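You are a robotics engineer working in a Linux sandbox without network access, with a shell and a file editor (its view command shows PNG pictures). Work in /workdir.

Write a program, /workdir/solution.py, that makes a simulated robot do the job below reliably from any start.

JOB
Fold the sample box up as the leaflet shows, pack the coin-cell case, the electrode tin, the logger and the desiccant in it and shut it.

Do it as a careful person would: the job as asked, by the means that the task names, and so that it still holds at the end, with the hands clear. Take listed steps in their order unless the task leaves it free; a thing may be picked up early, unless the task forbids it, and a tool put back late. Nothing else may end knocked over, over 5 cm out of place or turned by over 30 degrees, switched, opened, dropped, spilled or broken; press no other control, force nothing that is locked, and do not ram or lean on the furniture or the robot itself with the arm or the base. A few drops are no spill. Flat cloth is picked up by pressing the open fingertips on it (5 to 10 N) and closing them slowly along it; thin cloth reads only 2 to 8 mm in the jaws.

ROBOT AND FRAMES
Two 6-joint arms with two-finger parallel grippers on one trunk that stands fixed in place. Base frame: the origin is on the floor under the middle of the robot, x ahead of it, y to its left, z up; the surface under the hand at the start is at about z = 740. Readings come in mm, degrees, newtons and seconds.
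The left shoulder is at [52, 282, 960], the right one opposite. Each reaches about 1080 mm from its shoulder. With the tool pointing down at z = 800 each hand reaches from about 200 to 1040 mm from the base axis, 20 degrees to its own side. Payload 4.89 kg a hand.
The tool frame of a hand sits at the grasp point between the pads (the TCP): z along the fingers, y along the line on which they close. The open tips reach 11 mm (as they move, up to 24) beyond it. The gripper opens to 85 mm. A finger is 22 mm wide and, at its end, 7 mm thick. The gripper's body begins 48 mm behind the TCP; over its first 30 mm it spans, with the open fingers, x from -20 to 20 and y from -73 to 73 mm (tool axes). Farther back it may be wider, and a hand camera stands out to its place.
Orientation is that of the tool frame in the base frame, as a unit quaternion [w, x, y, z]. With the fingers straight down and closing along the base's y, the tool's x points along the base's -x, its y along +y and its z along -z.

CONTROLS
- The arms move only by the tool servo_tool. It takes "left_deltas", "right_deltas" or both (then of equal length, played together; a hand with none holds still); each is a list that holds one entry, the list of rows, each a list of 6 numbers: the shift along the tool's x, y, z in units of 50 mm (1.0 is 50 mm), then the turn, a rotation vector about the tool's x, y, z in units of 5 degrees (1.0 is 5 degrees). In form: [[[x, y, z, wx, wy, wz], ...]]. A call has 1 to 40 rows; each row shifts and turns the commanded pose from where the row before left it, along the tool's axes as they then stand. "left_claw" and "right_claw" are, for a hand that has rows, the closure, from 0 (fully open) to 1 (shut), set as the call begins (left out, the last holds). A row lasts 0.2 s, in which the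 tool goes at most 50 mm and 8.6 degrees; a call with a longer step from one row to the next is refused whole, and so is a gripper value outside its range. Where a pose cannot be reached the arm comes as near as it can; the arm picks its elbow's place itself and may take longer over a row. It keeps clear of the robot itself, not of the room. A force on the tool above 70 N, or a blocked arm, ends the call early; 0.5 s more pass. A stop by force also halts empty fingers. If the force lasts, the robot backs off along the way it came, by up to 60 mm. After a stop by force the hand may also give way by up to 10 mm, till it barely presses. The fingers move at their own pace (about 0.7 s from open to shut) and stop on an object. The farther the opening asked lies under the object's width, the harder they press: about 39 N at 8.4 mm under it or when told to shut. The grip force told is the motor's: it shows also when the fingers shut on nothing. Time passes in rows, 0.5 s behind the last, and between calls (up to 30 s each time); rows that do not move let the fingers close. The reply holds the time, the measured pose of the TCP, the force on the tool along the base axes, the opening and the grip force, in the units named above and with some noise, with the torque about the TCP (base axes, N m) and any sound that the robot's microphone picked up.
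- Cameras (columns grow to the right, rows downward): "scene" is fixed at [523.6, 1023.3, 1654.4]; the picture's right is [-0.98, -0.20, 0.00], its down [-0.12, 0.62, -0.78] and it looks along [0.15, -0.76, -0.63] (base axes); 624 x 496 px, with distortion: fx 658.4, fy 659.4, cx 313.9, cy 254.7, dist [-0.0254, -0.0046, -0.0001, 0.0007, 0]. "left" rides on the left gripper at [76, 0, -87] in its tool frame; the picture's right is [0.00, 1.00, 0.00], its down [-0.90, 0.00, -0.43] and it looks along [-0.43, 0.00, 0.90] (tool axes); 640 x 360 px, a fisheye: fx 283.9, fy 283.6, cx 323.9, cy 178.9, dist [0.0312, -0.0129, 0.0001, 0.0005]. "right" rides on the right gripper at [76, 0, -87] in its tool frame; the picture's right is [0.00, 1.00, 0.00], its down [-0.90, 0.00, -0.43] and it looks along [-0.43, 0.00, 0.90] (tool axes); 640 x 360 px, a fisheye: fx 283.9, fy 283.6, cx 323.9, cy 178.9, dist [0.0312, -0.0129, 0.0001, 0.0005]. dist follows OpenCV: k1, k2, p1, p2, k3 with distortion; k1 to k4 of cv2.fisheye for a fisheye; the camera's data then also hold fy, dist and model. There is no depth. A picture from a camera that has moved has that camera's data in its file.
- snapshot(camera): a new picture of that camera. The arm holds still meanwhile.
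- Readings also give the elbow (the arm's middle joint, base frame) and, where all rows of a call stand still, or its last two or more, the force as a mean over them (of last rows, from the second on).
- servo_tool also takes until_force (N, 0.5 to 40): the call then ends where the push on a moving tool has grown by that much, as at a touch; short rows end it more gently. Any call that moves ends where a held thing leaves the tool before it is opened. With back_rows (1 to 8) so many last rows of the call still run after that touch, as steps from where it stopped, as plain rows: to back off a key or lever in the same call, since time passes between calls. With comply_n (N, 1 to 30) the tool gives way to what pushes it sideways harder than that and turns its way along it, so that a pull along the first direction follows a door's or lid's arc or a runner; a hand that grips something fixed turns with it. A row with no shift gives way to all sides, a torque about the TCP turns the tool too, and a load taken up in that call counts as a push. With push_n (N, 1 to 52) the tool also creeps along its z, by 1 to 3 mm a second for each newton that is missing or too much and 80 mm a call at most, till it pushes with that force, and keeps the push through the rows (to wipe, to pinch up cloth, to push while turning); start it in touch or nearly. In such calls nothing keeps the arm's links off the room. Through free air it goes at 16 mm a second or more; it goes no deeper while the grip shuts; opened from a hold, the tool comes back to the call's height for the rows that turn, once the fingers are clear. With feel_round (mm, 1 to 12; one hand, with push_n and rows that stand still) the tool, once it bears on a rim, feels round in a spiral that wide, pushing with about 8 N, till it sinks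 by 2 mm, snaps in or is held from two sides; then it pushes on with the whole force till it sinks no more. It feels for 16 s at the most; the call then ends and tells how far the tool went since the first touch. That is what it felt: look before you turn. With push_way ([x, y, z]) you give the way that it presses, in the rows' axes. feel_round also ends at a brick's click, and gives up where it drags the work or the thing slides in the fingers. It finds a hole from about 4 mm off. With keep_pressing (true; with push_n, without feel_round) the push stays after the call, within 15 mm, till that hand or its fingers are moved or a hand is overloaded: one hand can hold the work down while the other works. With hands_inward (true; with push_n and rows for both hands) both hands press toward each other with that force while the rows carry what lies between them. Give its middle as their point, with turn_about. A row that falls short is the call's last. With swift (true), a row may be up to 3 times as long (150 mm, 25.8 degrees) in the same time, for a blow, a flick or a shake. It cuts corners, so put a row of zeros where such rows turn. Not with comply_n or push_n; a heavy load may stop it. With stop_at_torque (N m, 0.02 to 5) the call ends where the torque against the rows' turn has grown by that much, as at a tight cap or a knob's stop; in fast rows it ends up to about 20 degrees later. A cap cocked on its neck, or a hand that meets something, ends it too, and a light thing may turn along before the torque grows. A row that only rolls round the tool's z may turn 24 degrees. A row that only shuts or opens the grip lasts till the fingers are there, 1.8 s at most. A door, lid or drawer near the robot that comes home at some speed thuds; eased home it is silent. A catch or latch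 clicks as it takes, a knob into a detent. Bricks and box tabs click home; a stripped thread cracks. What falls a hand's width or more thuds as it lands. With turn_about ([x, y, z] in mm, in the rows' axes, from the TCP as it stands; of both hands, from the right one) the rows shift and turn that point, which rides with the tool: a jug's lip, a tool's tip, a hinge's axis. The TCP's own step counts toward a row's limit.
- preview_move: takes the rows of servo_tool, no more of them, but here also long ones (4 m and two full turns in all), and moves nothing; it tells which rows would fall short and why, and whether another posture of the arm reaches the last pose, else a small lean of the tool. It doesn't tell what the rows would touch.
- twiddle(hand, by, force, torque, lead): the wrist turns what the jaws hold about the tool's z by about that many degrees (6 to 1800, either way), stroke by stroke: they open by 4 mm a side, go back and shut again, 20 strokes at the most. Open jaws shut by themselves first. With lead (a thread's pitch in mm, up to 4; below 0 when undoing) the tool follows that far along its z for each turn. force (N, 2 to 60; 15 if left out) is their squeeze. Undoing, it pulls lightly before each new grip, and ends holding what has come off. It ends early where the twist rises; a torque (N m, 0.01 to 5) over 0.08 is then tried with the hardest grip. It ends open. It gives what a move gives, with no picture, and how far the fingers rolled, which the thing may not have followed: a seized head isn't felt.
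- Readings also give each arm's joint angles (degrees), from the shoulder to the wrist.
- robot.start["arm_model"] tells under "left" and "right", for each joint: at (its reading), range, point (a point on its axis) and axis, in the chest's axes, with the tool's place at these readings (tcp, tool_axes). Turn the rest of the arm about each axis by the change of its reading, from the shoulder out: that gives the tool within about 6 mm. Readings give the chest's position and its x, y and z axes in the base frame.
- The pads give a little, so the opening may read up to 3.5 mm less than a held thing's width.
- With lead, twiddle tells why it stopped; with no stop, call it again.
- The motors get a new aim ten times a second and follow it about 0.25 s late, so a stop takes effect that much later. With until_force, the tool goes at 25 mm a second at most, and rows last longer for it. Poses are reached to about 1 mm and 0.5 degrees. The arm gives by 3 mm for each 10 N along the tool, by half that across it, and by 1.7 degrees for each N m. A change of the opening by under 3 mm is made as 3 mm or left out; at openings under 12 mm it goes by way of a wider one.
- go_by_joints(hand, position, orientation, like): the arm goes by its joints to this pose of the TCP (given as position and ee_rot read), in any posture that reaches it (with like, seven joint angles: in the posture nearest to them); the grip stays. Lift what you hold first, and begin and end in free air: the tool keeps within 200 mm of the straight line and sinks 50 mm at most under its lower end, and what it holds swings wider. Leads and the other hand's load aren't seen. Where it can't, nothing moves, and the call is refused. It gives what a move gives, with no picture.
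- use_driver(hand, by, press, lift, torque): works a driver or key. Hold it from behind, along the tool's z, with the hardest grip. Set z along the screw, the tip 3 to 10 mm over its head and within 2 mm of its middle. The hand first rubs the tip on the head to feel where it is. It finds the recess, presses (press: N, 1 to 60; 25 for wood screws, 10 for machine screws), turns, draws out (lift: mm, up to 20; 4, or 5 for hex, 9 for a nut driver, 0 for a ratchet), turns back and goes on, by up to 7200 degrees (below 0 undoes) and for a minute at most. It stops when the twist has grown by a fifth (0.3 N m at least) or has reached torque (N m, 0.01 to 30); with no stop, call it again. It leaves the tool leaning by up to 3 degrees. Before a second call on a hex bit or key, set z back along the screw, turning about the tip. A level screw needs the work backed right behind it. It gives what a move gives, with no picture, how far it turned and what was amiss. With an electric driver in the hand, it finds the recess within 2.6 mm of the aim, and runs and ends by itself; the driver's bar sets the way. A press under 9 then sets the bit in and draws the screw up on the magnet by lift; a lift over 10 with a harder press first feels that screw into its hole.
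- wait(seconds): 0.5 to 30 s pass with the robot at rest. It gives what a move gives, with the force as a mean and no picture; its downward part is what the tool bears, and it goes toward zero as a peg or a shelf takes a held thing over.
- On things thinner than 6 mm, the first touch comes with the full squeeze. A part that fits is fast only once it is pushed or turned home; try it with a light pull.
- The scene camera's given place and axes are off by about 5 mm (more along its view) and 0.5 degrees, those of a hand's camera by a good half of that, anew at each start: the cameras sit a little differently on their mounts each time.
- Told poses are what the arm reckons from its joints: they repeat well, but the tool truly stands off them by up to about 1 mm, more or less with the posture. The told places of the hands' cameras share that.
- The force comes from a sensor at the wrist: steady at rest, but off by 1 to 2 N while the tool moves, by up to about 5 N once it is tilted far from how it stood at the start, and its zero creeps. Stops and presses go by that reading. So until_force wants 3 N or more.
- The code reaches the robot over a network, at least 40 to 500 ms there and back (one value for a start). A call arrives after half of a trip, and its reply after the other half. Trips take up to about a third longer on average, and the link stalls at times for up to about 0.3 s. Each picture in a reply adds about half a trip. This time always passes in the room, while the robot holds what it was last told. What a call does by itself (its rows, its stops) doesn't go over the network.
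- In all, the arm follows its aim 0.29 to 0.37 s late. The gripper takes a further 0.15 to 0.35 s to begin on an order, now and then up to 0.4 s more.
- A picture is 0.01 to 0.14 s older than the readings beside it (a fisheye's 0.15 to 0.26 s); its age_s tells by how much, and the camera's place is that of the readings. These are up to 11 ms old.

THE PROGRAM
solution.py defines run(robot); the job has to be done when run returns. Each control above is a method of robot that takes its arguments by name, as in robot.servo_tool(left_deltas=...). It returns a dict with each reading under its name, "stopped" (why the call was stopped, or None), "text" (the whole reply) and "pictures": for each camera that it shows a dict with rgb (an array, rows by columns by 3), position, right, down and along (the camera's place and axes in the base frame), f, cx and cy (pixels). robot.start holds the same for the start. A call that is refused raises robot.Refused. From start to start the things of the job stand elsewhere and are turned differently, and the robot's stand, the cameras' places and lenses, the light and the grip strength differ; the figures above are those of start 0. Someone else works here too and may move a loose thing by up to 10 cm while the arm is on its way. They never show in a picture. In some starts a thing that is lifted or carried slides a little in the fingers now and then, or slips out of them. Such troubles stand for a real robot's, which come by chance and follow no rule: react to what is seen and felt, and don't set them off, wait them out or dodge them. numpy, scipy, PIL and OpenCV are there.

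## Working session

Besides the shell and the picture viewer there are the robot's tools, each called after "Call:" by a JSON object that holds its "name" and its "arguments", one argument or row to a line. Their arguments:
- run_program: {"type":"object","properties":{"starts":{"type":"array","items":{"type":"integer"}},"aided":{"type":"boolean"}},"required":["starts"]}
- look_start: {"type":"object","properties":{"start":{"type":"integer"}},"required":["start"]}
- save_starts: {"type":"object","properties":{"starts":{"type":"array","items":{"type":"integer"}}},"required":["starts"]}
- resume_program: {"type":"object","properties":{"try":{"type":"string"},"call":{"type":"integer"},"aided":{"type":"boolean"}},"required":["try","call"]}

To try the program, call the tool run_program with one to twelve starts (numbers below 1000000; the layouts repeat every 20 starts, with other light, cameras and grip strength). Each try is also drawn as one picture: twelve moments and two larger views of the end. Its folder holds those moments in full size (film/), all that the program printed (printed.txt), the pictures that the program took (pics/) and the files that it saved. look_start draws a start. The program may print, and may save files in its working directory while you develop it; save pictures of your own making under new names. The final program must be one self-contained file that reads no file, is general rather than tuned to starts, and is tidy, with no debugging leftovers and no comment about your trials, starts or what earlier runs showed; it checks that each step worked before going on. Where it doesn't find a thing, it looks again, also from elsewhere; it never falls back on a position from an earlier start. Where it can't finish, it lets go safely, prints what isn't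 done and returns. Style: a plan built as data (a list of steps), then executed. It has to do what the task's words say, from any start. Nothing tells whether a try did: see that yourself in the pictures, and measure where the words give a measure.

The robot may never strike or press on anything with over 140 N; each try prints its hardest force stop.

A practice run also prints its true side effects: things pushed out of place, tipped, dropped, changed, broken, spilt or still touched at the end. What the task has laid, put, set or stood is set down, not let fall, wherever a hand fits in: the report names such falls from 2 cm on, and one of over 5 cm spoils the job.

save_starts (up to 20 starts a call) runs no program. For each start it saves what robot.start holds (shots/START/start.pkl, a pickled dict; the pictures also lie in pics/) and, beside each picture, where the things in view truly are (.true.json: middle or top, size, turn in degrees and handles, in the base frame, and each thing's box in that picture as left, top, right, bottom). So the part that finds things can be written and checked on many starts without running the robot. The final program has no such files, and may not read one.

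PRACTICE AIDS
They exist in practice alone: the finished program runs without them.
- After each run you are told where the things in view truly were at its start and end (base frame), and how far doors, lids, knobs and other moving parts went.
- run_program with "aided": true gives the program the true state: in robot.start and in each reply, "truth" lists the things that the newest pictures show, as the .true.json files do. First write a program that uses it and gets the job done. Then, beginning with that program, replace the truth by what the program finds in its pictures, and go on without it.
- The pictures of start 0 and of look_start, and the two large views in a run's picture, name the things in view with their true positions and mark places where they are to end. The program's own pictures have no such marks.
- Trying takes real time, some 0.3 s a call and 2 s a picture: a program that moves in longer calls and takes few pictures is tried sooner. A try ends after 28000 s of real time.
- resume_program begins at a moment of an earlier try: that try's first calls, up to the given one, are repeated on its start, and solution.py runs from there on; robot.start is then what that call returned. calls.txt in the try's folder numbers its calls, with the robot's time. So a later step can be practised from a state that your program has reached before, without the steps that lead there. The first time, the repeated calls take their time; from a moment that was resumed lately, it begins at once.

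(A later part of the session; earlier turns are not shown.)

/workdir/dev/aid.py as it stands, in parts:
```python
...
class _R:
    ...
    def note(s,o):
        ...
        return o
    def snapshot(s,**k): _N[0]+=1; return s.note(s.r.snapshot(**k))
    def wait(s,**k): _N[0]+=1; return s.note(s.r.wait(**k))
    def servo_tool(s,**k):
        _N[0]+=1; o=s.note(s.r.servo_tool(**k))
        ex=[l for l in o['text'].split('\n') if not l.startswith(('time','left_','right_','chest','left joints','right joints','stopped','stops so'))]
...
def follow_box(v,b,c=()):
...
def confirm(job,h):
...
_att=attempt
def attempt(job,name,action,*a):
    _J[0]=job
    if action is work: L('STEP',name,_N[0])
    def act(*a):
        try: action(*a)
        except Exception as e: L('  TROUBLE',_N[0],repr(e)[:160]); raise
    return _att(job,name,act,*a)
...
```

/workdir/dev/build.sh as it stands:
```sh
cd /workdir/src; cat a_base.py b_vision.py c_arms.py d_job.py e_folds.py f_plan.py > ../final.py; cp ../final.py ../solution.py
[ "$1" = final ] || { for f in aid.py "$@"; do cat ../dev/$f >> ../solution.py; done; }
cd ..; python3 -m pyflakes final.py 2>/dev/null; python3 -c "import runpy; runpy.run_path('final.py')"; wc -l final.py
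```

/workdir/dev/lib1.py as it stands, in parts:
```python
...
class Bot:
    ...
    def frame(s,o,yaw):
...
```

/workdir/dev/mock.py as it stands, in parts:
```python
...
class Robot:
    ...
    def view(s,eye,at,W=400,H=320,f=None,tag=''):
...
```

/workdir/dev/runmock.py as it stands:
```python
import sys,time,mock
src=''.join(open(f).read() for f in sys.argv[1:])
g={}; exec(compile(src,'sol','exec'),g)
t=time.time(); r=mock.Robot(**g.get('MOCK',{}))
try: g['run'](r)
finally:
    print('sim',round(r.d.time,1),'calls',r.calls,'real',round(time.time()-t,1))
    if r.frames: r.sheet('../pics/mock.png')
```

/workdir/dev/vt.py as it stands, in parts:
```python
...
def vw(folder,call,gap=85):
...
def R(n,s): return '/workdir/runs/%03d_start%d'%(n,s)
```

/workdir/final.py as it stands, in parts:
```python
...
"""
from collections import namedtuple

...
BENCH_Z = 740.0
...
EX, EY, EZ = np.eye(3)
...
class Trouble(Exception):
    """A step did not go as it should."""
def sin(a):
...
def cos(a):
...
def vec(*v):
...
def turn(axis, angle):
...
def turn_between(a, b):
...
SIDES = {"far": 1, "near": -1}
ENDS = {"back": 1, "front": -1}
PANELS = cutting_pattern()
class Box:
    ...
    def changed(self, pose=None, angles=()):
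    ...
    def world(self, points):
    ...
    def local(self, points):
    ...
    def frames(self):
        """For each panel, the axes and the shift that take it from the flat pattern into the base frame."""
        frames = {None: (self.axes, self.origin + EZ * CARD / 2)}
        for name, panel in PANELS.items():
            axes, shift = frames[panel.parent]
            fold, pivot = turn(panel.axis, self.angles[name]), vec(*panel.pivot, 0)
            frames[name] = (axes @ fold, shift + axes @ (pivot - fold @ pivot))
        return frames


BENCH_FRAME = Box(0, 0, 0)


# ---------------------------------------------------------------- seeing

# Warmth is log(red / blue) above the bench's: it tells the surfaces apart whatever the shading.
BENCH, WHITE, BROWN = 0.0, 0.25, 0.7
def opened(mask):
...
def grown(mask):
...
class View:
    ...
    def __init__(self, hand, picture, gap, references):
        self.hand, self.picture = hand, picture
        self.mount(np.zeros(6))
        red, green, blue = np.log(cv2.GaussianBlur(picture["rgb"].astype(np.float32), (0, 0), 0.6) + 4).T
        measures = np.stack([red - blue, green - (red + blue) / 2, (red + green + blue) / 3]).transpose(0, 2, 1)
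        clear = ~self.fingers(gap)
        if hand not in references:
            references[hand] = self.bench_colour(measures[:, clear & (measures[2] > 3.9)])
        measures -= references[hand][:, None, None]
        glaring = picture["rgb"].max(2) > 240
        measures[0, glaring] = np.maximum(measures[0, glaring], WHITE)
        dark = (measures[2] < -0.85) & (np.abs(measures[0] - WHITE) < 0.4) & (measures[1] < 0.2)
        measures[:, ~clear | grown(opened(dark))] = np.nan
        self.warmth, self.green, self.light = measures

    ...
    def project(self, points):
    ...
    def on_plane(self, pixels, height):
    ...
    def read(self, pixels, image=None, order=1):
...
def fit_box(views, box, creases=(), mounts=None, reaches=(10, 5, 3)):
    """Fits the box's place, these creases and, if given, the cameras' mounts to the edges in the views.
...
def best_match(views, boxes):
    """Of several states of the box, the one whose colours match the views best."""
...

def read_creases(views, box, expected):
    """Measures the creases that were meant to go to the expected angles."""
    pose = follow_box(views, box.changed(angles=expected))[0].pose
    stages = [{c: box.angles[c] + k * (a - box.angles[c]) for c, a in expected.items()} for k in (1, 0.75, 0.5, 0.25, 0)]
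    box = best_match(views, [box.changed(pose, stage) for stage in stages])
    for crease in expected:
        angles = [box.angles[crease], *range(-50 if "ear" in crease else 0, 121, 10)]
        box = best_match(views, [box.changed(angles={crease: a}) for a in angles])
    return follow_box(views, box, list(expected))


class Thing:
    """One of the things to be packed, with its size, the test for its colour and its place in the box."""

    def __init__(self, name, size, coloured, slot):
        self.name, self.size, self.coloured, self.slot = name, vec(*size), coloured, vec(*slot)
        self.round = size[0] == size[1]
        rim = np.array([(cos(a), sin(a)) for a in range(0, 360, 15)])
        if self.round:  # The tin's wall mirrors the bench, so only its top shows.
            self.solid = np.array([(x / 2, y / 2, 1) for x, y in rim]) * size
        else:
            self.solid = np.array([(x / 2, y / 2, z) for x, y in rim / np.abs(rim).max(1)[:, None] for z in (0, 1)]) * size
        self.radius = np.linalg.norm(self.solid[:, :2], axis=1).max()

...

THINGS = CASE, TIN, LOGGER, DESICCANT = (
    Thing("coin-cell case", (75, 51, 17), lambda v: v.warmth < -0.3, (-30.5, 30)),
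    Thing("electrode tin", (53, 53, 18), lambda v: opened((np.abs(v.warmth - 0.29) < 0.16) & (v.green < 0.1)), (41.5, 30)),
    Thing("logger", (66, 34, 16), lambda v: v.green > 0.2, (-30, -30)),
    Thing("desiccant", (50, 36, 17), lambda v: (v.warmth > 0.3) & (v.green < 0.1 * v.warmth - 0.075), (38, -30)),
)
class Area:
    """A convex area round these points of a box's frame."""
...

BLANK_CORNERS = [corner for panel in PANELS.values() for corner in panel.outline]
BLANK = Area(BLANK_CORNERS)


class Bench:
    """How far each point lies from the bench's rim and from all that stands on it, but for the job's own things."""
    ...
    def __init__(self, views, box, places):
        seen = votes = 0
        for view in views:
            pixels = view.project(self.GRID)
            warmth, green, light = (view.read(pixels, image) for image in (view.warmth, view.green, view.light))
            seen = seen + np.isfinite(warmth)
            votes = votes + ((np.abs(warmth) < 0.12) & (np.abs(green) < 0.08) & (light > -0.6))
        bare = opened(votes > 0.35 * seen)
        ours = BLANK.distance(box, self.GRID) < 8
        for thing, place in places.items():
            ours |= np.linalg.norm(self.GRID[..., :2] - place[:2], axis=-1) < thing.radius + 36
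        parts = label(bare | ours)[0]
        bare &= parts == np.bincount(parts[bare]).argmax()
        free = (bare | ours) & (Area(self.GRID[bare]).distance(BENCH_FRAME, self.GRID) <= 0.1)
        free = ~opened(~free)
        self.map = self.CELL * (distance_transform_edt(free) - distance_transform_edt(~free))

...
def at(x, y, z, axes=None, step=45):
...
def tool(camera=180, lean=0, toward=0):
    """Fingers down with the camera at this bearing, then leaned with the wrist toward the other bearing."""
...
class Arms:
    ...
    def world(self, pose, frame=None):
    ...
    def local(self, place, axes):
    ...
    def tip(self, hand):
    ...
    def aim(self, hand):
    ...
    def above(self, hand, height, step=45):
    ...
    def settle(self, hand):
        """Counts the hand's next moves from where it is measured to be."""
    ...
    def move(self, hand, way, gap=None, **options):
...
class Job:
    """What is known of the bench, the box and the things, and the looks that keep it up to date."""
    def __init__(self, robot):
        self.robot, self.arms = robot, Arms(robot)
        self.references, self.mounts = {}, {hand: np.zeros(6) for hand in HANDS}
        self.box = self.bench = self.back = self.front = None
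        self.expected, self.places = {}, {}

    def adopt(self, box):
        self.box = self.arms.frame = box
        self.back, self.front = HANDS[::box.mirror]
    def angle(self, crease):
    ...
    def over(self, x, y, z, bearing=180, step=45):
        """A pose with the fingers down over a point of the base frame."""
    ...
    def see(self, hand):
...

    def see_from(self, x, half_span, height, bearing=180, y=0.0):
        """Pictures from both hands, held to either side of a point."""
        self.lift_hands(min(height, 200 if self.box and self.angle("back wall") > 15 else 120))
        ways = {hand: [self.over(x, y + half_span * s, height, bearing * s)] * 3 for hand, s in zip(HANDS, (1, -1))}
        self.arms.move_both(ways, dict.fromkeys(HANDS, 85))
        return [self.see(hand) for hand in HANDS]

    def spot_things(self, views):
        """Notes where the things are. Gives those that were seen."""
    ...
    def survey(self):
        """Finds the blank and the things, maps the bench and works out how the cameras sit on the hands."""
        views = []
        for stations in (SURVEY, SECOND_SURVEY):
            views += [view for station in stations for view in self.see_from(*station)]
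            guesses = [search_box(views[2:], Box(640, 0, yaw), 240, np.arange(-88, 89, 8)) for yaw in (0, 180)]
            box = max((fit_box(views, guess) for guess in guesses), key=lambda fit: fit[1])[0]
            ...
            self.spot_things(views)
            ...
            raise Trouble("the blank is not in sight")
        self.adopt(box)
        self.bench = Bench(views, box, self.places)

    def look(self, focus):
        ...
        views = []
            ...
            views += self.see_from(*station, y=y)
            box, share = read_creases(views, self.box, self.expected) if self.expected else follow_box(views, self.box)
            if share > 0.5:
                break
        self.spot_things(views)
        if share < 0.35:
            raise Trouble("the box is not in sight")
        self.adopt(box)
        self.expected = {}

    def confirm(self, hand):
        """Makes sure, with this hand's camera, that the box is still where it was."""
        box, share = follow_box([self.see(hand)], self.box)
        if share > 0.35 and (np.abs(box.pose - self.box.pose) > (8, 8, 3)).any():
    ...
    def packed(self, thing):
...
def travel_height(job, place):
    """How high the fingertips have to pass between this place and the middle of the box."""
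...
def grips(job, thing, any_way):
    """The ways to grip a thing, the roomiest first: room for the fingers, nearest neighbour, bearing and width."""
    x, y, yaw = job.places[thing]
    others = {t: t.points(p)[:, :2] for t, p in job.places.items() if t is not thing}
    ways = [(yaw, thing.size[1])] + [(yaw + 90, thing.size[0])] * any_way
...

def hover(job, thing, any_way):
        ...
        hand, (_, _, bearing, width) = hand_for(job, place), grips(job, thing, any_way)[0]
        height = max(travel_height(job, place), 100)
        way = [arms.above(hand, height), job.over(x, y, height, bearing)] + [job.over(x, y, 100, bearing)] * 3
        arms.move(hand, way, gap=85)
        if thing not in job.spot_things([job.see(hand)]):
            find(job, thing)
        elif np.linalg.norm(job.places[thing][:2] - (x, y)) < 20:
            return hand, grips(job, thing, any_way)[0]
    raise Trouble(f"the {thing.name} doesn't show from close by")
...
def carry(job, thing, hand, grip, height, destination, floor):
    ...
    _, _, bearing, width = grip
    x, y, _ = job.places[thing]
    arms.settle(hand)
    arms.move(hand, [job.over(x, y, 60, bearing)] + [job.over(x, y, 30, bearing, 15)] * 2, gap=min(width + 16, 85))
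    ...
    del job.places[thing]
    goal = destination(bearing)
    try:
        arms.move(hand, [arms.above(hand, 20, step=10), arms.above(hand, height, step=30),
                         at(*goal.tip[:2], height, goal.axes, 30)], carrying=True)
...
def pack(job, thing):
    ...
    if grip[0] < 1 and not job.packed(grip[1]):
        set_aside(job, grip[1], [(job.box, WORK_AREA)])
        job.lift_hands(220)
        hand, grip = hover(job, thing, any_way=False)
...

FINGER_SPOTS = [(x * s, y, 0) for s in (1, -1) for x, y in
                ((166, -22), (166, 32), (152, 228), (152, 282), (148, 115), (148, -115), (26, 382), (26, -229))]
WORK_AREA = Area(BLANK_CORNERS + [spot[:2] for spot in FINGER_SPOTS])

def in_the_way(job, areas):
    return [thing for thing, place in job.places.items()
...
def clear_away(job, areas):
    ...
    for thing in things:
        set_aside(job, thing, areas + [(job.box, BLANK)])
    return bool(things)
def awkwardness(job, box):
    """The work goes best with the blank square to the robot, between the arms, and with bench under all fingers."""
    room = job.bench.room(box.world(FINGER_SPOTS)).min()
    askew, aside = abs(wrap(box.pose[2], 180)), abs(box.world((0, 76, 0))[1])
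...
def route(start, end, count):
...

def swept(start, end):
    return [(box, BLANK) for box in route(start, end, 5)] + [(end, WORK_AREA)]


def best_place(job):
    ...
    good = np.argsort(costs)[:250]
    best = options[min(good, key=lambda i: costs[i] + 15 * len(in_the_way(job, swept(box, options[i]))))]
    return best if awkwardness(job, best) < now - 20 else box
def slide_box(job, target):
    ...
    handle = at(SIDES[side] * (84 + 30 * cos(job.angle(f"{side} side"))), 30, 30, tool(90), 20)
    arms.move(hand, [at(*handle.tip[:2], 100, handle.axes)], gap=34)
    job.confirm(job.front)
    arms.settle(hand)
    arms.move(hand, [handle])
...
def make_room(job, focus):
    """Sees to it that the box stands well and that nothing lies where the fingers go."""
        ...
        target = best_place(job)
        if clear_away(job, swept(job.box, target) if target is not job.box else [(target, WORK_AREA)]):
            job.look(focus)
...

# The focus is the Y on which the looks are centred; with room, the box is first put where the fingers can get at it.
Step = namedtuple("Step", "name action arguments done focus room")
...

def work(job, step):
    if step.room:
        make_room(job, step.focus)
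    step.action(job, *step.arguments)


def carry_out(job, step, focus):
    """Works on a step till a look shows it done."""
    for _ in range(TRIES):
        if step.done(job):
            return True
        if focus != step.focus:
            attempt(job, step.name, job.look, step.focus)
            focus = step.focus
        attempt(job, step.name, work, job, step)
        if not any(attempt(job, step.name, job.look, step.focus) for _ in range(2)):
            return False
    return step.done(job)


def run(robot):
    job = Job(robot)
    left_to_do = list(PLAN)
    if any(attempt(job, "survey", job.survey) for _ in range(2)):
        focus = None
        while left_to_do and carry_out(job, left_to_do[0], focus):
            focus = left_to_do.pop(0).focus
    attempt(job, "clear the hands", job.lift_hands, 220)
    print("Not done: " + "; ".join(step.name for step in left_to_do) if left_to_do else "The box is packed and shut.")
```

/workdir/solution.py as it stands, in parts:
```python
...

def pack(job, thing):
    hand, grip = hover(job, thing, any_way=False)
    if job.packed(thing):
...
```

View /workdir/pics/a.png

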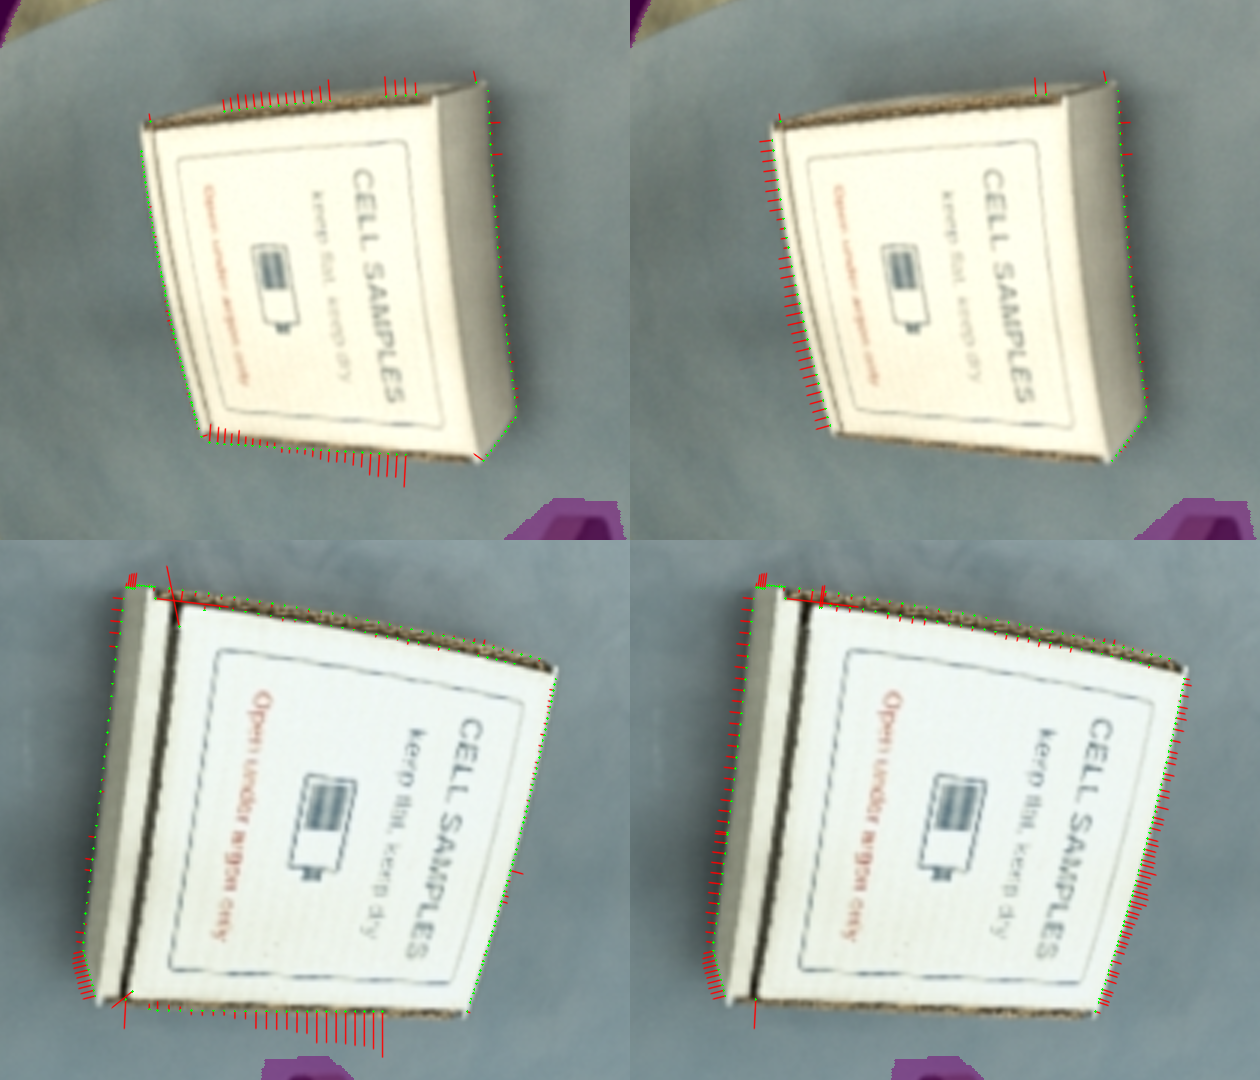

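```bash
cd /workdir; cat > dev/ed.py <<'E'
def sub(f,a,b,n=1):
    p='/workdir/src/'+f if '/' not in f else f
    import glob
    p=glob.glob(p+'*')[0]; s=open(p).read()
    assert s.count(a)>=1,(f,a)
    assert n==0 or s.count(a)==n,(f,a,s.count(a))
    open(p,'w').write(s.replace(a,b))
def between(f,a,z,b):
    import glob
    p=glob.glob('/workdir/src/'+f+'*')[0]; s=open(p).read(); i=s.index(a); j=s.index(z,i+1) if z else len(s)
    open(p,'w').write(s[:i]+b+s[j:])
E
python3 - <<'E'
exec(open('/workdir/dev/ed.py').read())
sub('a_','''        return frames


BENCH''','''        return frames

    def corners(self):
        """The corners of all panels as they stand, in the box's frame."""
        frames = self.frames()
        return self.local([frames[n][0] @ (*c, 0) + frames[n][1] for n, panel in PANELS.items() for c in panel.outline])


BENCH''')
sub('b_','''        measures[:, ~clear | grown(opened(dark))] = np.nan
''','''        self.covered = grown(~clear | opened(measures[2] < -2))
        measures[:, ~clear | grown(opened(dark))] = np.nan
''')
between('b_','def read_creases','class Thing','''def read_creases(views, box, expected):
    """Measures the creases that were meant to go to the expected angles."""
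    pose = follow_box(views, box.changed(angles=expected))[0].pose
    stages = [{c: box.angles[c] + k * (a - box.angles[c]) for c, a in expected.items()} for k in (1, 0.75, 0.5, 0.25, 0)]
    box = best_match(views, [box.changed(pose, stage) for stage in stages])
    creases = [crease for crease in expected if crease != "wall top"]  # That strip is too narrow to measure.
    for crease in creases:
        angles = [box.angles[crease], *range(-50 if "ear" in crease else 0, 121, 10)]
        box = best_match(views, [box.changed(angles={crease: a}) for a in angles])
    return follow_box(views, box, creases)


''')
between('b_','        if self.round:  # The','THINGS = ','''        outline = rim if self.round else rim / np.abs(rim).max(1)[:, None]
        self.solid = np.array([(x / 2, y / 2, z) for x, y in outline for z in (0, 1)]) * size
        self.radius = np.linalg.norm(self.solid[:, :2], axis=1).max()
        # Only the top shows its colour where the walls are shaded or, like the tin's, mirror the bench.
        self.looks = [self.solid[1::2]] + [self.solid] * (not self.round)

    def points(self, pose, shape=None):
        return (self.solid if shape is None else shape) @ turn(EZ, pose[2]).T + (pose[0], pose[1], BENCH_Z)

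    def sightings(self, view):
        """The poses (x, y, yaw) at which a blob has this thing's colour and outline, each with its likely error."""
        mask = cv2.morphologyEx(self.coloured(view).astype(np.uint8), cv2.MORPH_CLOSE, np.ones((3, 3)))
        ways = np.array([(cos(a), sin(a)) for a in range(0, 360, 15)]).T
        for contour in cv2.findContours(mask, cv2.RETR_LIST, cv2.CHAIN_APPROX_NONE)[0]:
            pixels = contour[:, 0]
            if len(pixels) < 40 or cv2.contourArea(contour, True) > 0 or view.covered[pixels[:, 1], pixels[:, 0]].mean() > 0.05:
                continue
            middle, extent, _ = cv2.minAreaRect(view.on_plane(pixels, self.size[2] * 0.75).astype(np.float32))
            within_reach = 250 < middle[0] < 1100 and abs(middle[1]) < 700
            if not (within_reach and 0.8 < max(extent) / self.size[0] < 1.6 and 0.8 < min(extent) / self.size[1] < 1.9):
                continue
            reach = (pixels @ ways).max(0) + 0.5
            fits = [least_squares(lambda pose: (view.project(self.points(pose, shape)) @ ways).max(0) - reach,
                                  (*middle, yaw), diff_step=1e-4, max_nfev=20)
                    for shape in self.looks for yaw in (30, 90, 150)]
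            fit = min(fits, key=lambda f: f.cost)
            sight = vec(*fit.x[:2], BENCH_Z) - view.place
            grain = sight @ sight / -sight[2] / view.picture["f"]
            if fit.fun.std() < 0.5 + 1 / grain and abs(fit.fun.mean()) < 1 + 1.5 / grain:
                yield fit.x, grain * (1 + fit.fun.std())


''')
sub('b_','''BLANK_CORNERS = [corner for panel in PANELS.values() for corner in panel.outline]
BLANK = Area(BLANK_CORNERS)


''','')
sub('b_','ours = BLANK.distance','ours = Area(box.corners()).distance')

sub('d_','''        self.expected, self.places = {}, {}

    def adopt(self, box):
''','''        self.expected, self.places, self.finger_spots = {}, {}, []

    def adopt(self, box):
        for thing in filter(self.packed, THINGS):
            x, y, yaw = self.places[thing]
            self.places[thing] = vec(*box.world(self.box.local((x, y, 0)))[:2], yaw + box.pose[2] - self.box.pose[2])
''')
sub('d_','''    def see_from(self, x,''','''    def park_other(self, hand):
        """Takes the other hand out to its own side."""
        other, side = ("right", -1) if hand == "left" else ("left", 1)
        spot = self.over(600, 420 * side, 230)
        if np.linalg.norm(self.arms.aim(other).tip - spot.tip) > 20:
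            self.arms.move(other, [self.arms.above(other, 230), spot])
        return other

    def see_over_lid(self):
        """A picture from low behind the box, in which a lid that isn't quite down stands out against the bench."""
        self.arms.move(self.back, [at(0, 260, 110, tool(180, 40, 90))] * 3)
        return self.see(self.back)

    def see_from(self, x,''')
sub('d_','''            box, share = read_creases(views, self.box, self.expected) if self.expected else follow_box(views, self.box)
            if share > 0.5:
                break
        self.spot_things(views)
        if share < 0.35:
            raise Trouble("the box is not in sight")
        self.adopt(box)
        self.expected = {}
''','''            box, share = read_creases(views, self.box, self.expected) if self.expected else follow_box(views, self.box)
            if share > 0.5:
                break
        if share < 0.35:
            raise Trouble("the box is not in sight")
        self.adopt(box)
        self.expected = {}
        if self.angle("lid") < 60:
            self.spot_things(views)
        else:
            self.adopt(fit_box(views + [self.see_over_lid()], box, ["back wall", "lid"])[0])
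''')
sub('d_','''        self.adopt(box)
        self.bench''','''        self.box = box
        self.adopt(box)
        self.bench''')
sub('d_','''        height = max(travel_height(job, place), 100)
''','''        job.park_other(hand)
        height = max(travel_height(job, place), 100)
''')
sub('d_','[(job.box, WORK_AREA)])\n        job.lift','[(job.box, Area(job.box.corners()))])\n        job.lift')
between('d_','FINGER_SPOTS = ','def in_the_way','''def work_area(job):
    return Area([*job.box.corners(), *job.finger_spots])


''')
sub('d_','areas + [(job.box, BLANK)]','areas + [(job.box, work_area(job))]')
sub('d_','box.world(FINGER_SPOTS)','box.world(job.finger_spots)')
sub('d_','''def swept(start, end):
    return [(box, BLANK) for box in route(start, end, 5)] + [(end, WORK_AREA)]
''','''def swept(job, target):
    """The areas that have to be clear for the box to go to the target and be worked on there."""
    footprint = Area(job.box.corners())
    return [(box, footprint) for box in route(job.box, target, 5) if target is not job.box] + [(target, work_area(job))]
''')
sub('d_','swept(box, options[i])','swept(job, options[i])')
sub('d_','swept(job.box, target) if target is not job.box else [(target, WORK_AREA)]','swept(job, target)')
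sub('d_','''    arms.move(hand, [at(*handle.tip[:2], 100, handle.axes)], gap=34)
    job.confirm(job.front)
''','''    other = job.park_other(hand)
    arms.move(hand, [at(*handle.tip[:2], 100, handle.axes)], gap=34)
    job.confirm(other)
''')
sub('d_','''    job.spot_things([job.see(hand)])


def set_aside''','''    job.places[thing] = vec(*arms.frame.world(goal.tip)[:2], yaw + turned)
    job.spot_things([job.see(hand)])


def set_aside''')
sub('d_','''    x, y, _ = job.places[thing]
    arms.settle(hand)''','''    x, y, yaw = job.places[thing]
    arms.settle(hand)''')
sub('d_','''    goal = destination(bearing)
''','''    goal = destination(bearing)
    turned = turn_between(arms.aims[hand][1].T, arms.world(goal)[1].T)[2]
''')

between('f_','# The focus is','def attempt','''# The focus is the Y on which the looks are centred; the spots are where the fingers need bare bench.
Step = namedtuple("Step", "name action arguments done focus spots", defaults=((),))

TRAY, LID, WHOLE = 15, 170, 60
SIDE_UP = 75
TRIES = 4


def folded(least, *creases):
    return lambda job: sum(map(job.angle, creases)) >= least


def sides_up(count):
    return lambda job: sum(job.angle(f"{side} side") >= SIDE_UP for side in SIDES) >= count


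def is_packed(thing):
    return lambda job: job.packed(thing)


def spots(xs, ys):
    return [(x, y, 0) for x in xs for y in ys]


PLAN = [
    Step("fold up one side", fold_side, (), sides_up(1), TRAY),
    Step("fold up the other side", fold_side, (), sides_up(2), TRAY, spots((-166, 166), (-22, 32))),
    *[Step(f"fold in the {side} {end} ear", fold_ear, (side, end), folded(72, f"{side} {end} ear"), TRAY,
           spots([148 * SIDES[side]], [115 * ENDS[end]])) for end in ("back", "front") for side in ("near", "far")],
    Step("fold up the front wall", fold_front_wall, (), folded(65, "front wall", "wall top", "inner wall"), TRAY,
         spots((-26, 26), [-229])),
    Step("roll the inner wall over", roll_front_wall, (), folded(255, "front wall", "wall top", "inner wall"), TRAY),
    *[Step(f"fold up the {side} wing", fold_wing, (side,), folded(90, f"{side} wing"), LID, spots([152 * s], (228, 282)))
      for side, s in SIDES.items()],
    Step("fold up the flap", fold_flap, (), folded(38, "flap"), LID, spots((-26, 26), [382])),
    Step("fold up the back wall", fold_back_wall, (), folded(20, "back wall"), LID),
    *[Step(f"pack the {thing.name}", pack, (thing,), is_packed(thing), WHOLE) for thing in THINGS],
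    Step("shut the lid", shut_lid, (), folded(177, "back wall", "lid"), WHOLE),
]


''')
between('f_','def work(',None,'''def work(job, step):
    if step.spots:
        make_room(job, step.focus)
    step.action(job, *step.arguments)


def look_twice(job, step):
    return any(attempt(job, step.name, job.look, step.focus) for _ in range(2))


def carry_out(job, plan):
    """Works on the first step that the last look doesn't show done, till there is none. Gives the steps left."""
    tries, focus = Counter(), None
    while True:
        left = [step for step in plan if not step.done(job)]
        if not left or tries[left[0].name] == TRIES:
            return left
        step = left[0]
        if step.focus == focus:
            tries[step.name] += 1
            job.finger_spots = [spot for later in left for spot in later.spots]
            attempt(job, step.name, work, job, step)
        focus = step.focus
        if not look_twice(job, step):
            return left


def run(robot):
    job = Job(robot)
    surveyed = any(attempt(job, "survey", job.survey) for _ in range(2))
    left = carry_out(job, PLAN) if surveyed else PLAN
    attempt(job, "clear the hands", job.lift_hands, 220)
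    print("Not done: " + "; ".join(step.name for step in left) if left else "The box is packed and shut.")
''')
sub('a_','from collections import namedtuple','from collections import Counter, namedtuple')
sub('/workdir/dev/aid.py',"def snapshot(s,**k): _N[0]+=1; return s.note(s.r.snapshot(**k))","""def snapshot(s,**k):
        _N[0]+=1; o=s.note(s.r.snapshot(**k))
        import json; print(json.dumps([_N[0],o[k['camera']+'_finger_gap'],{t['name']:[*t['centre'],t['yaw']] for t in o.get('truth',[]) if t['name'] in [x.name for x in THINGS]+['sample box']}]),file=open('truth.jsonl','a'))
        return o""")
E
cat > dev/w3.py <<'E'
exec(open('/workdir/dev/vt.py').read())
for s,c in ((30,214),(32,228),(33,236),(36,221),(36,225),(36,226),(33,241),(30,308),(30,312),(30,313)):
    v=vw(R(36,s),c,58 if c in(236,221,308) else 85)
    print(s,c,[(t.name[:3],p.round(1).tolist(),round(q,1)) for t in THINGS for p,q in t.sightings(v)])
E
python3 dev/w3.py; python3 - <<'E'
exec(open('/workdir/dev/vt.py').read())
a=turn(EZ,20)@np.diag([-1.,1,-1]); b=turn(EZ,50)@np.diag([-1.,1,-1]); print(turn_between(a.T,b.T), np.degrees(Rotation.from_matrix(b@a.T).as_rotvec()))
E
```

```text
30 214 [('coi', [728.8, -367.6, 56.9], np.float64(1.5))]
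32 228 [('coi', [696.2, -306.5, 78.9], np.float64(1.5)), ('ele', [610.2, -287.4, 38.3], np.float64(1.5))]
33 236 [('coi', [519.4, 4.1, 2.6], np.float64(1.4)), ('ele', [561.8, -293.1, 23.5], np.float64(3.6))]
36 221 [('coi', [586.4, 7.1, -1.0], np.float64(1.4))]
36 225 [('coi', [585.7, 7.8, -2.5], np.float64(3.2)), ('log', [646.7, 445.0, 111.1], np.float64(3.3)), ('des', [575.9, 413.4, 164.8], np.float64(2.5))]
36 226 [('coi', [585.7, 6.4, 179.5], np.float64(2.7)), ('ele', [480.3, -306.6, 130.5], np.float64(2.0))]
33 241 [('coi', [518.3, 3.6, 3.0], np.float64(2.7)), ('ele', [561.3, -294.8, 145.3], np.float64(2.0)), ('des', [738.0, 237.1, 43.0], np.float64(5.7))]
30 308 [('ele', [626.5, -40.7, 74.6], np.float64(1.3)), ('log', [551.0, -96.7, -3.9], np.float64(1.5)), ('des', [620.6, -102.0, 177.3], np.float64(1.7))]
30 312 [('coi', [555.5, -36.1, -4.1], np.float64(3.1)), ('log', [550.4, -93.6, -5.3], np.float64(3.9))]
30 313 [('coi', [556.2, -36.5, -2.5], np.float64(2.6)), ('ele', [627.3, -39.9, 35.3], np.float64(2.4)), ('log', [550.7, -96.9, -3.3], np.float64(2.4)), ('des', [622.0, -100.2, -2.9], np.float64(2.3))]
[  0.   0. -30.] [ 0.  0. 30.]
```

```bash
cd /workdir; python3 - <<'E'
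exec(open('/workdir/dev/ed.py').read())
sub('d_','turn_between(arms.aims[hand][1].T, arms.world(goal)[1].T)[2]','turn_between(arms.world(goal)[1].T, arms.aims[hand][1].T)[2]')
between('f_','def carry_out','def run','''def carry_out(job, plan):
    """Works on each step till a look shows it done. Gives the steps that are left."""
    focus = None
    for i, step in enumerate(plan):
        job.finger_spots = [spot for later in plan[i:] for spot in later.spots]
        in_sight = step.focus == focus or look_twice(job, step)
        focus = step.focus
        for _ in range(TRIES):
            if in_sight and not step.done(job):
                attempt(job, step.name, work, job, step)
                in_sight = look_twice(job, step)
        if not (in_sight and step.done(job)):
            return plan[i:]
    return []


''')
sub('a_','from collections import Counter, namedtuple','from collections import namedtuple')
sub('f_','''def is_packed(thing):
    return lambda job: job.packed(thing)
''','''def packed(things):
    return lambda job: all(map(job.packed, things))
''')
sub('f_','''pack, (thing,), is_packed(thing), WHOLE) for thing in THINGS],''','''pack, (THINGS[:i + 1],), packed(THINGS[:i + 1]), WHOLE)
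      for i, thing in enumerate(THINGS)],''')
sub('d_','''def pack(job, thing):
''','''def pack(job, things):
    """Packs the first of these things that isn't in the box."""
    thing = next(thing for thing in things if not job.packed(thing))
''')
E
bash dev/build.sh mockjob.py; cd dev; timeout 500 python3 runmock.py ../solution.py | tail; grep -E "STEP|TROUBLE|END" log.txt | cut -c1-120; rm -f state*.pkl truth.jsonl
```

```text
1282 final.py
The box is packed and shut.
sim 552.9 calls 256 real 66.3
STEP fold up one side 5
STEP fold up the other side 16
STEP fold in the near back ear 48
STEP fold in the far back ear 56
STEP fold in the near front ear 64
STEP fold in the far front ear 73
STEP fold up the front wall 82
STEP roll the inner wall over 91
STEP fold up the far wing 110
STEP fold up the near wing 120
STEP fold up the flap 130
STEP fold up the back wall 139
STEP pack the coin-cell case 153
STEP pack the electrode tin 165
STEP pack the logger 177
STEP pack the desiccant 189
STEP shut the lid 201
END 552.9
```

```bash
cd /workdir; bash dev/build.sh
```

```text
1282 final.py
```

Call:
{"name": "run_program", "arguments": {
  "starts": [40,41,42,43,44,45,46,47,34,35],
  "aided": true
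}}

```text
start 40: the program crashed; ended at 3 s after 3 calls; force stops 0; side effects: none; picture: runs/037_start40/film.png
truly, at the start (base frame, mm): sample box middle [658.0, 31.0, 741.0], turned 172.0 degrees; coin-cell case middle [860.0, -405.0, 748.0], turned -54.0 degrees; sample box inside top [657.0, 29.0, 743.0], turned 172.0 degrees; electrode tin middle [744.0, -360.0, 749.0], turned 150.0 degrees; logger middle [619.0, 370.0, 748.0], turned 14.0 degrees; desiccant middle [927.0, 316.0, 748.0], turned -140.0 degrees; sample box right lid wing middle [528.0, -181.0, 741.0], turned to 0.0 degrees (shut 90.0, open 0.0); sample box lid middle [627.0, -191.0, 741.0], turned to 0.0 degrees (shut 90.0, open 0.0); sample box right front ear middle [565.0, 160.0, 741.0], turned to -0.0 degrees (shut 90.0, open 0.0); sample box right back ear middle [534.0, -67.0, 741.0], turned to 0.0 degrees (shut 90.0, open 0.0); sample box back wall middle [642.0, -83.0, 741.0], turned to -0.0 degrees (shut 90.0, open 0.0); sample box wall top middle [678.0, 173.0, 741.0], turned to -0.0 degrees (shut 90.0, open 0.0); sample box front wall middle [674.0, 145.0, 741.0], turned to -0.0 degrees (shut 90.0, open 0.0); sample box inner wall middle [681.0, 201.0, 741.0], turned to -0.0 degrees (shut 90.0, open 0.0); sample box lid flap middle [612.0, -295.0, 741.0], turned to 0.0 degrees (shut 90.0, open 0.0); sample box right side middle [549.0, 46.0, 741.0], turned to 0.0 degrees (shut 90.0, open 0.0)
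truly, at the end (base frame, mm): sample box middle [658.0, 31.0, 741.0], turned 172.0 degrees; coin-cell case middle [860.0, -405.0, 748.0], turned -54.0 degrees; sample box inside top [657.0, 29.0, 743.0], turned 172.0 degrees; electrode tin middle [744.0, -360.0, 749.0], turned 150.0 degrees; logger middle [619.0, 370.0, 748.0], turned 14.0 degrees; desiccant middle [927.0, 316.0, 748.0], turned -140.0 degrees; sample box right lid wing middle [528.0, -181.0, 741.0], turned to 0.0 degrees (shut 90.0, open 0.0); sample box right front ear middle [565.0, 160.0, 741.0], turned to -0.0 degrees (shut 90.0, open 0.0); sample box lid flap middle [612.0, -295.0, 741.0], turned to 0.0 degrees (shut 90.0, open 0.0); sample box right back ear middle [534.0, -67.0, 741.0], turned to 0.0 degrees (shut 90.0, open 0.0); sample box lid middle [627.0, -191.0, 741.0], turned to 0.0 degrees (shut 90.0, open 0.0); sample box right side middle [549.0, 46.0, 741.0], turned to 0.0 degrees (shut 90.0, open 0.0); sample box inner wall middle [681.0, 201.0, 741.0], turned to -0.0 degrees (shut 90.0, open 0.0); sample box wall top middle [678.0, 173.0, 741.0], turned to -0.0 degrees (shut 90.0, open 0.0); sample box front wall middle [674.0, 145.0, 741.0], turned to -0.0 degrees (shut 90.0, open 0.0); sample box back wall middle [642.0, -83.0, 741.0], turned to -0.0 degrees (shut 90.0, open 0.0)
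truly, parts that move: sample box right lid wing turns from 90 (shut) to 0 (open) degrees: 0 at the start, 0 to 0 on the way, 0 at the end; sample box lid turns from 90 (shut) to 0 (open) degrees: 0 at the start, 0 to 0 on the way, 0 at the end; sample box right front ear turns from 90 (shut) to 0 (open) degrees: -0 at the start, -0 to -0 on the way, -0 at the end; sample box right back ear turns from 90 (shut) to 0 (open) degrees: 0 at the start, 0 to 0 on the way, 0 at the end; sample box back wall turns from 90 (shut) to 0 (open) degrees: -0 at the start, -0 to -0 on the way, -0 at the end; sample box wall top turns from 90 (shut) to 0 (open) degrees: -0 at the start, -0 to -0 on the way, -0 at the end; sample box front wall turns from 90 (shut) to 0 (open) degrees: -0 at the start, -0 to -0 on the way, -0 at the end; sample box inner wall turns from 90 (shut) to 0 (open) degrees: -0 at the start, -0 to -0 on the way, -0 at the end
Traceback (most recent call last):
  File "solution.py", line 1360, in run
    _run(_R(robot)); L('END',_J[0].arms.state['time'])
    ~~~~^^^^^^^^^^^
  File "solution.py", line 1279, in run
    surveyed = any(attempt(job, "survey", job.survey) for _ in range(2))
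  File "solution.py", line 1279, in <genexpr>
    surveyed = any(attempt(job, "survey", job.survey) for _ in range(2))
                   ~~~~~~~^^^^^^^^^^^^^^^^^^^^^^^^^^^
  File "solution.py", line 1357, in attempt
    return _att(job,name,act,*a)
  File "solution.py", line 1244, in attempt
    action(*arguments)
    ~~~~~~^^^^^^^^^^^^
  File "solution.py", line 1355, in act
    try: action(*a)
         ~~~~~~^^^^
  File "solution.py", line 686, in survey
    views += [view for station in stations for view in self.see_from(*station)]
                                                       ~~~~~~~~~~~~~^^^^^^^^^^
  File "solution.py", line 670, in see_from
    return [self.see(hand) for hand in HANDS]
            ~~~~~~~~^^^^^^
  File "solution.py", line 643, in see
    view = View(hand, self.robot.snapshot(camera=hand)["pictures"][hand], self.arms.gap(hand), self.references)
                      ~~~~~~~~~~~~~~~~~~~^^^^^^^^^^^^^
  File "solution.py", line 1303, in snapshot
    import json; print(json.dumps([_N[0],o[k['camera']+'_finger_gap'],{t['name']:[*t['centre'],t['yaw']] for t in o.get('truth',[]) if t['name'] in [x.name for x in THINGS]+['sample box']}]),file=open('truth.jsonl','a'))
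                                         ~^^^^^^^^^^^^^^^^^^^^^^^^^^^
KeyError: 'left_finger_gap'

start 41: the program crashed; ended at 4 s after 3 calls; force stops 0; side effects: none; picture: runs/037_start41/film.png
truly, at the start (base frame, mm): sample box middle [483.0, -145.0, 741.0], turned -10.0 degrees; coin-cell case middle [618.0, -405.0, 748.0], turned 136.0 degrees; sample box inside top [483.0, -144.0, 743.0], turned -10.0 degrees; electrode tin middle [465.0, -477.0, 749.0], turned -110.0 degrees; logger middle [663.0, 262.0, 748.0], turned 87.0 degrees; desiccant middle [617.0, 384.0, 748.0], turned 125.0 degrees; sample box lid flap middle [540.0, 179.0, 741.0], turned to 0.0 degrees (shut 90.0, open 0.0); sample box lid middle [522.0, 76.0, 741.0], turned to 0.0 degrees (shut 90.0, open 0.0); sample box right front ear middle [571.0, -278.0, 741.0], turned to -0.0 degrees (shut 90.0, open 0.0); sample box left lid wing middle [424.0, 96.0, 741.0], turned to 0.0 degrees (shut 90.0, open 0.0); sample box right lid wing middle [620.0, 62.0, 741.0], turned to 0.0 degrees (shut 90.0, open 0.0); sample box back wall middle [503.0, -32.0, 741.0], turned to -0.0 degrees (shut 90.0, open 0.0); sample box inner wall middle [454.0, -315.0, 741.0], turned to -0.0 degrees (shut 90.0, open 0.0); sample box wall top middle [458.0, -287.0, 741.0], turned to -0.0 degrees (shut 90.0, open 0.0); sample box front wall middle [463.0, -259.0, 741.0], turned to -0.0 degrees (shut 90.0, open 0.0); sample box right side middle [591.0, -164.0, 741.0], turned to 0.0 degrees (shut 90.0, open 0.0)
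truly, at the end (base frame, mm): sample box middle [483.0, -145.0, 741.0], turned -10.0 degrees; coin-cell case middle [618.0, -405.0, 748.0], turned 136.0 degrees; sample box inside top [483.0, -144.0, 743.0], turned -10.0 degrees; electrode tin middle [465.0, -477.0, 749.0], turned -110.0 degrees; logger middle [663.0, 262.0, 748.0], turned 87.0 degrees; desiccant middle [617.0, 384.0, 748.0], turned 125.0 degrees; sample box front wall middle [463.0, -259.0, 741.0], turned to -0.0 degrees (shut 90.0, open 0.0); sample box wall top middle [458.0, -287.0, 741.0], turned to -0.0 degrees (shut 90.0, open 0.0); sample box left front ear middle [355.0, -240.0, 741.0], turned to -0.0 degrees (shut 90.0, open 0.0); sample box inner wall middle [454.0, -315.0, 741.0], turned to -0.0 degrees (shut 90.0, open 0.0); sample box lid flap middle [540.0, 179.0, 741.0], turned to 0.0 degrees (shut 90.0, open 0.0); sample box left side middle [375.0, -127.0, 741.0], turned to 0.0 degrees (shut 90.0, open 0.0); sample box left lid wing middle [424.0, 96.0, 741.0], turned to 0.0 degrees (shut 90.0, open 0.0); sample box right front ear middle [571.0, -278.0, 741.0], turned to -0.0 degrees (shut 90.0, open 0.0); sample box right side middle [591.0, -164.0, 741.0], turned to 0.0 degrees (shut 90.0, open 0.0); sample box lid middle [522.0, 76.0, 741.0], turned to 0.0 degrees (shut 90.0, open 0.0)
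truly, parts that move: sample box lid flap turns from 90 (shut) to 0 (open) degrees: 0 at the start, 0 to 0 on the way, 0 at the end; sample box lid turns from 90 (shut) to 0 (open) degrees: 0 at the start, 0 to 0 on the way, 0 at the end; sample box right front ear turns from 90 (shut) to 0 (open) degrees: -0 at the start, -0 to -0 on the way, -0 at the end; sample box left lid wing turns from 90 (shut) to 0 (open) degrees: 0 at the start, 0 to 0 on the way, 0 at the end; sample box right lid wing turns from 90 (shut) to 0 (open) degrees: 0 at the start, 0 to 0 on the way, 0 at the end; sample box back wall turns from 90 (shut) to 0 (open) degrees: -0 at the start, -0 to -0 on the way, -0 at the end; sample box inner wall turns from 90 (shut) to 0 (open) degrees: -0 at the start, -0 to -0 on the way, -0 at the end; sample box wall top turns from 90 (shut) to 0 (open) degrees: -0 at the start, -0 to -0 on the way, -0 at the end
Traceback (most recent call last):
  File "solution.py", line 1360, in run
    _run(_R(robot)); L('END',_J[0].arms.state['time'])
    ~~~~^^^^^^^^^^^
  File "solution.py", line 1279, in run
    surveyed = any(attempt(job, "survey", job.survey) for _ in range(2))
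  File "solution.py", line 1279, in <genexpr>
    surveyed = any(attempt(job, "survey", job.survey) for _ in range(2))
                   ~~~~~~~^^^^^^^^^^^^^^^^^^^^^^^^^^^
  File "solution.py", line 1357, in attempt
    return _att(job,name,act,*a)
  File "solution.py", line 1244, in attempt
    action(*arguments)
    ~~~~~~^^^^^^^^^^^^
  File "solution.py", line 1355, in act
    try: action(*a)
         ~~~~~~^^^^
  File "solution.py", line 686, in survey
    views += [view for station in stations for view in self.see_from(*station)]
                                                       ~~~~~~~~~~~~~^^^^^^^^^^
  File "solution.py", line 670, in see_from
    return [self.see(hand) for hand in HANDS]
            ~~~~~~~~^^^^^^
  File "solution.py", line 643, in see
    view = View(hand, self.robot.snapshot(camera=hand)["pictures"][hand], self.arms.gap(hand), self.references)
                      ~~~~~~~~~~~~~~~~~~~^^^^^^^^^^^^^
  File "solution.py", line 1303, in snapshot
    import json; print(json.dumps([_N[0],o[k['camera']+'_finger_gap'],{t['name']:[*t['centre'],t['yaw']] for t in o.get('truth',[]) if t['name'] in [x.name for x in THINGS]+['sample box']}]),file=open('truth.jsonl','a'))
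                                         ~^^^^^^^^^^^^^^^^^^^^^^^^^^^
KeyError: 'left_finger_gap'

start 42: the program crashed; ended at 5 s after 3 calls; force stops 0; side effects: none; picture: runs/037_start42/film.png
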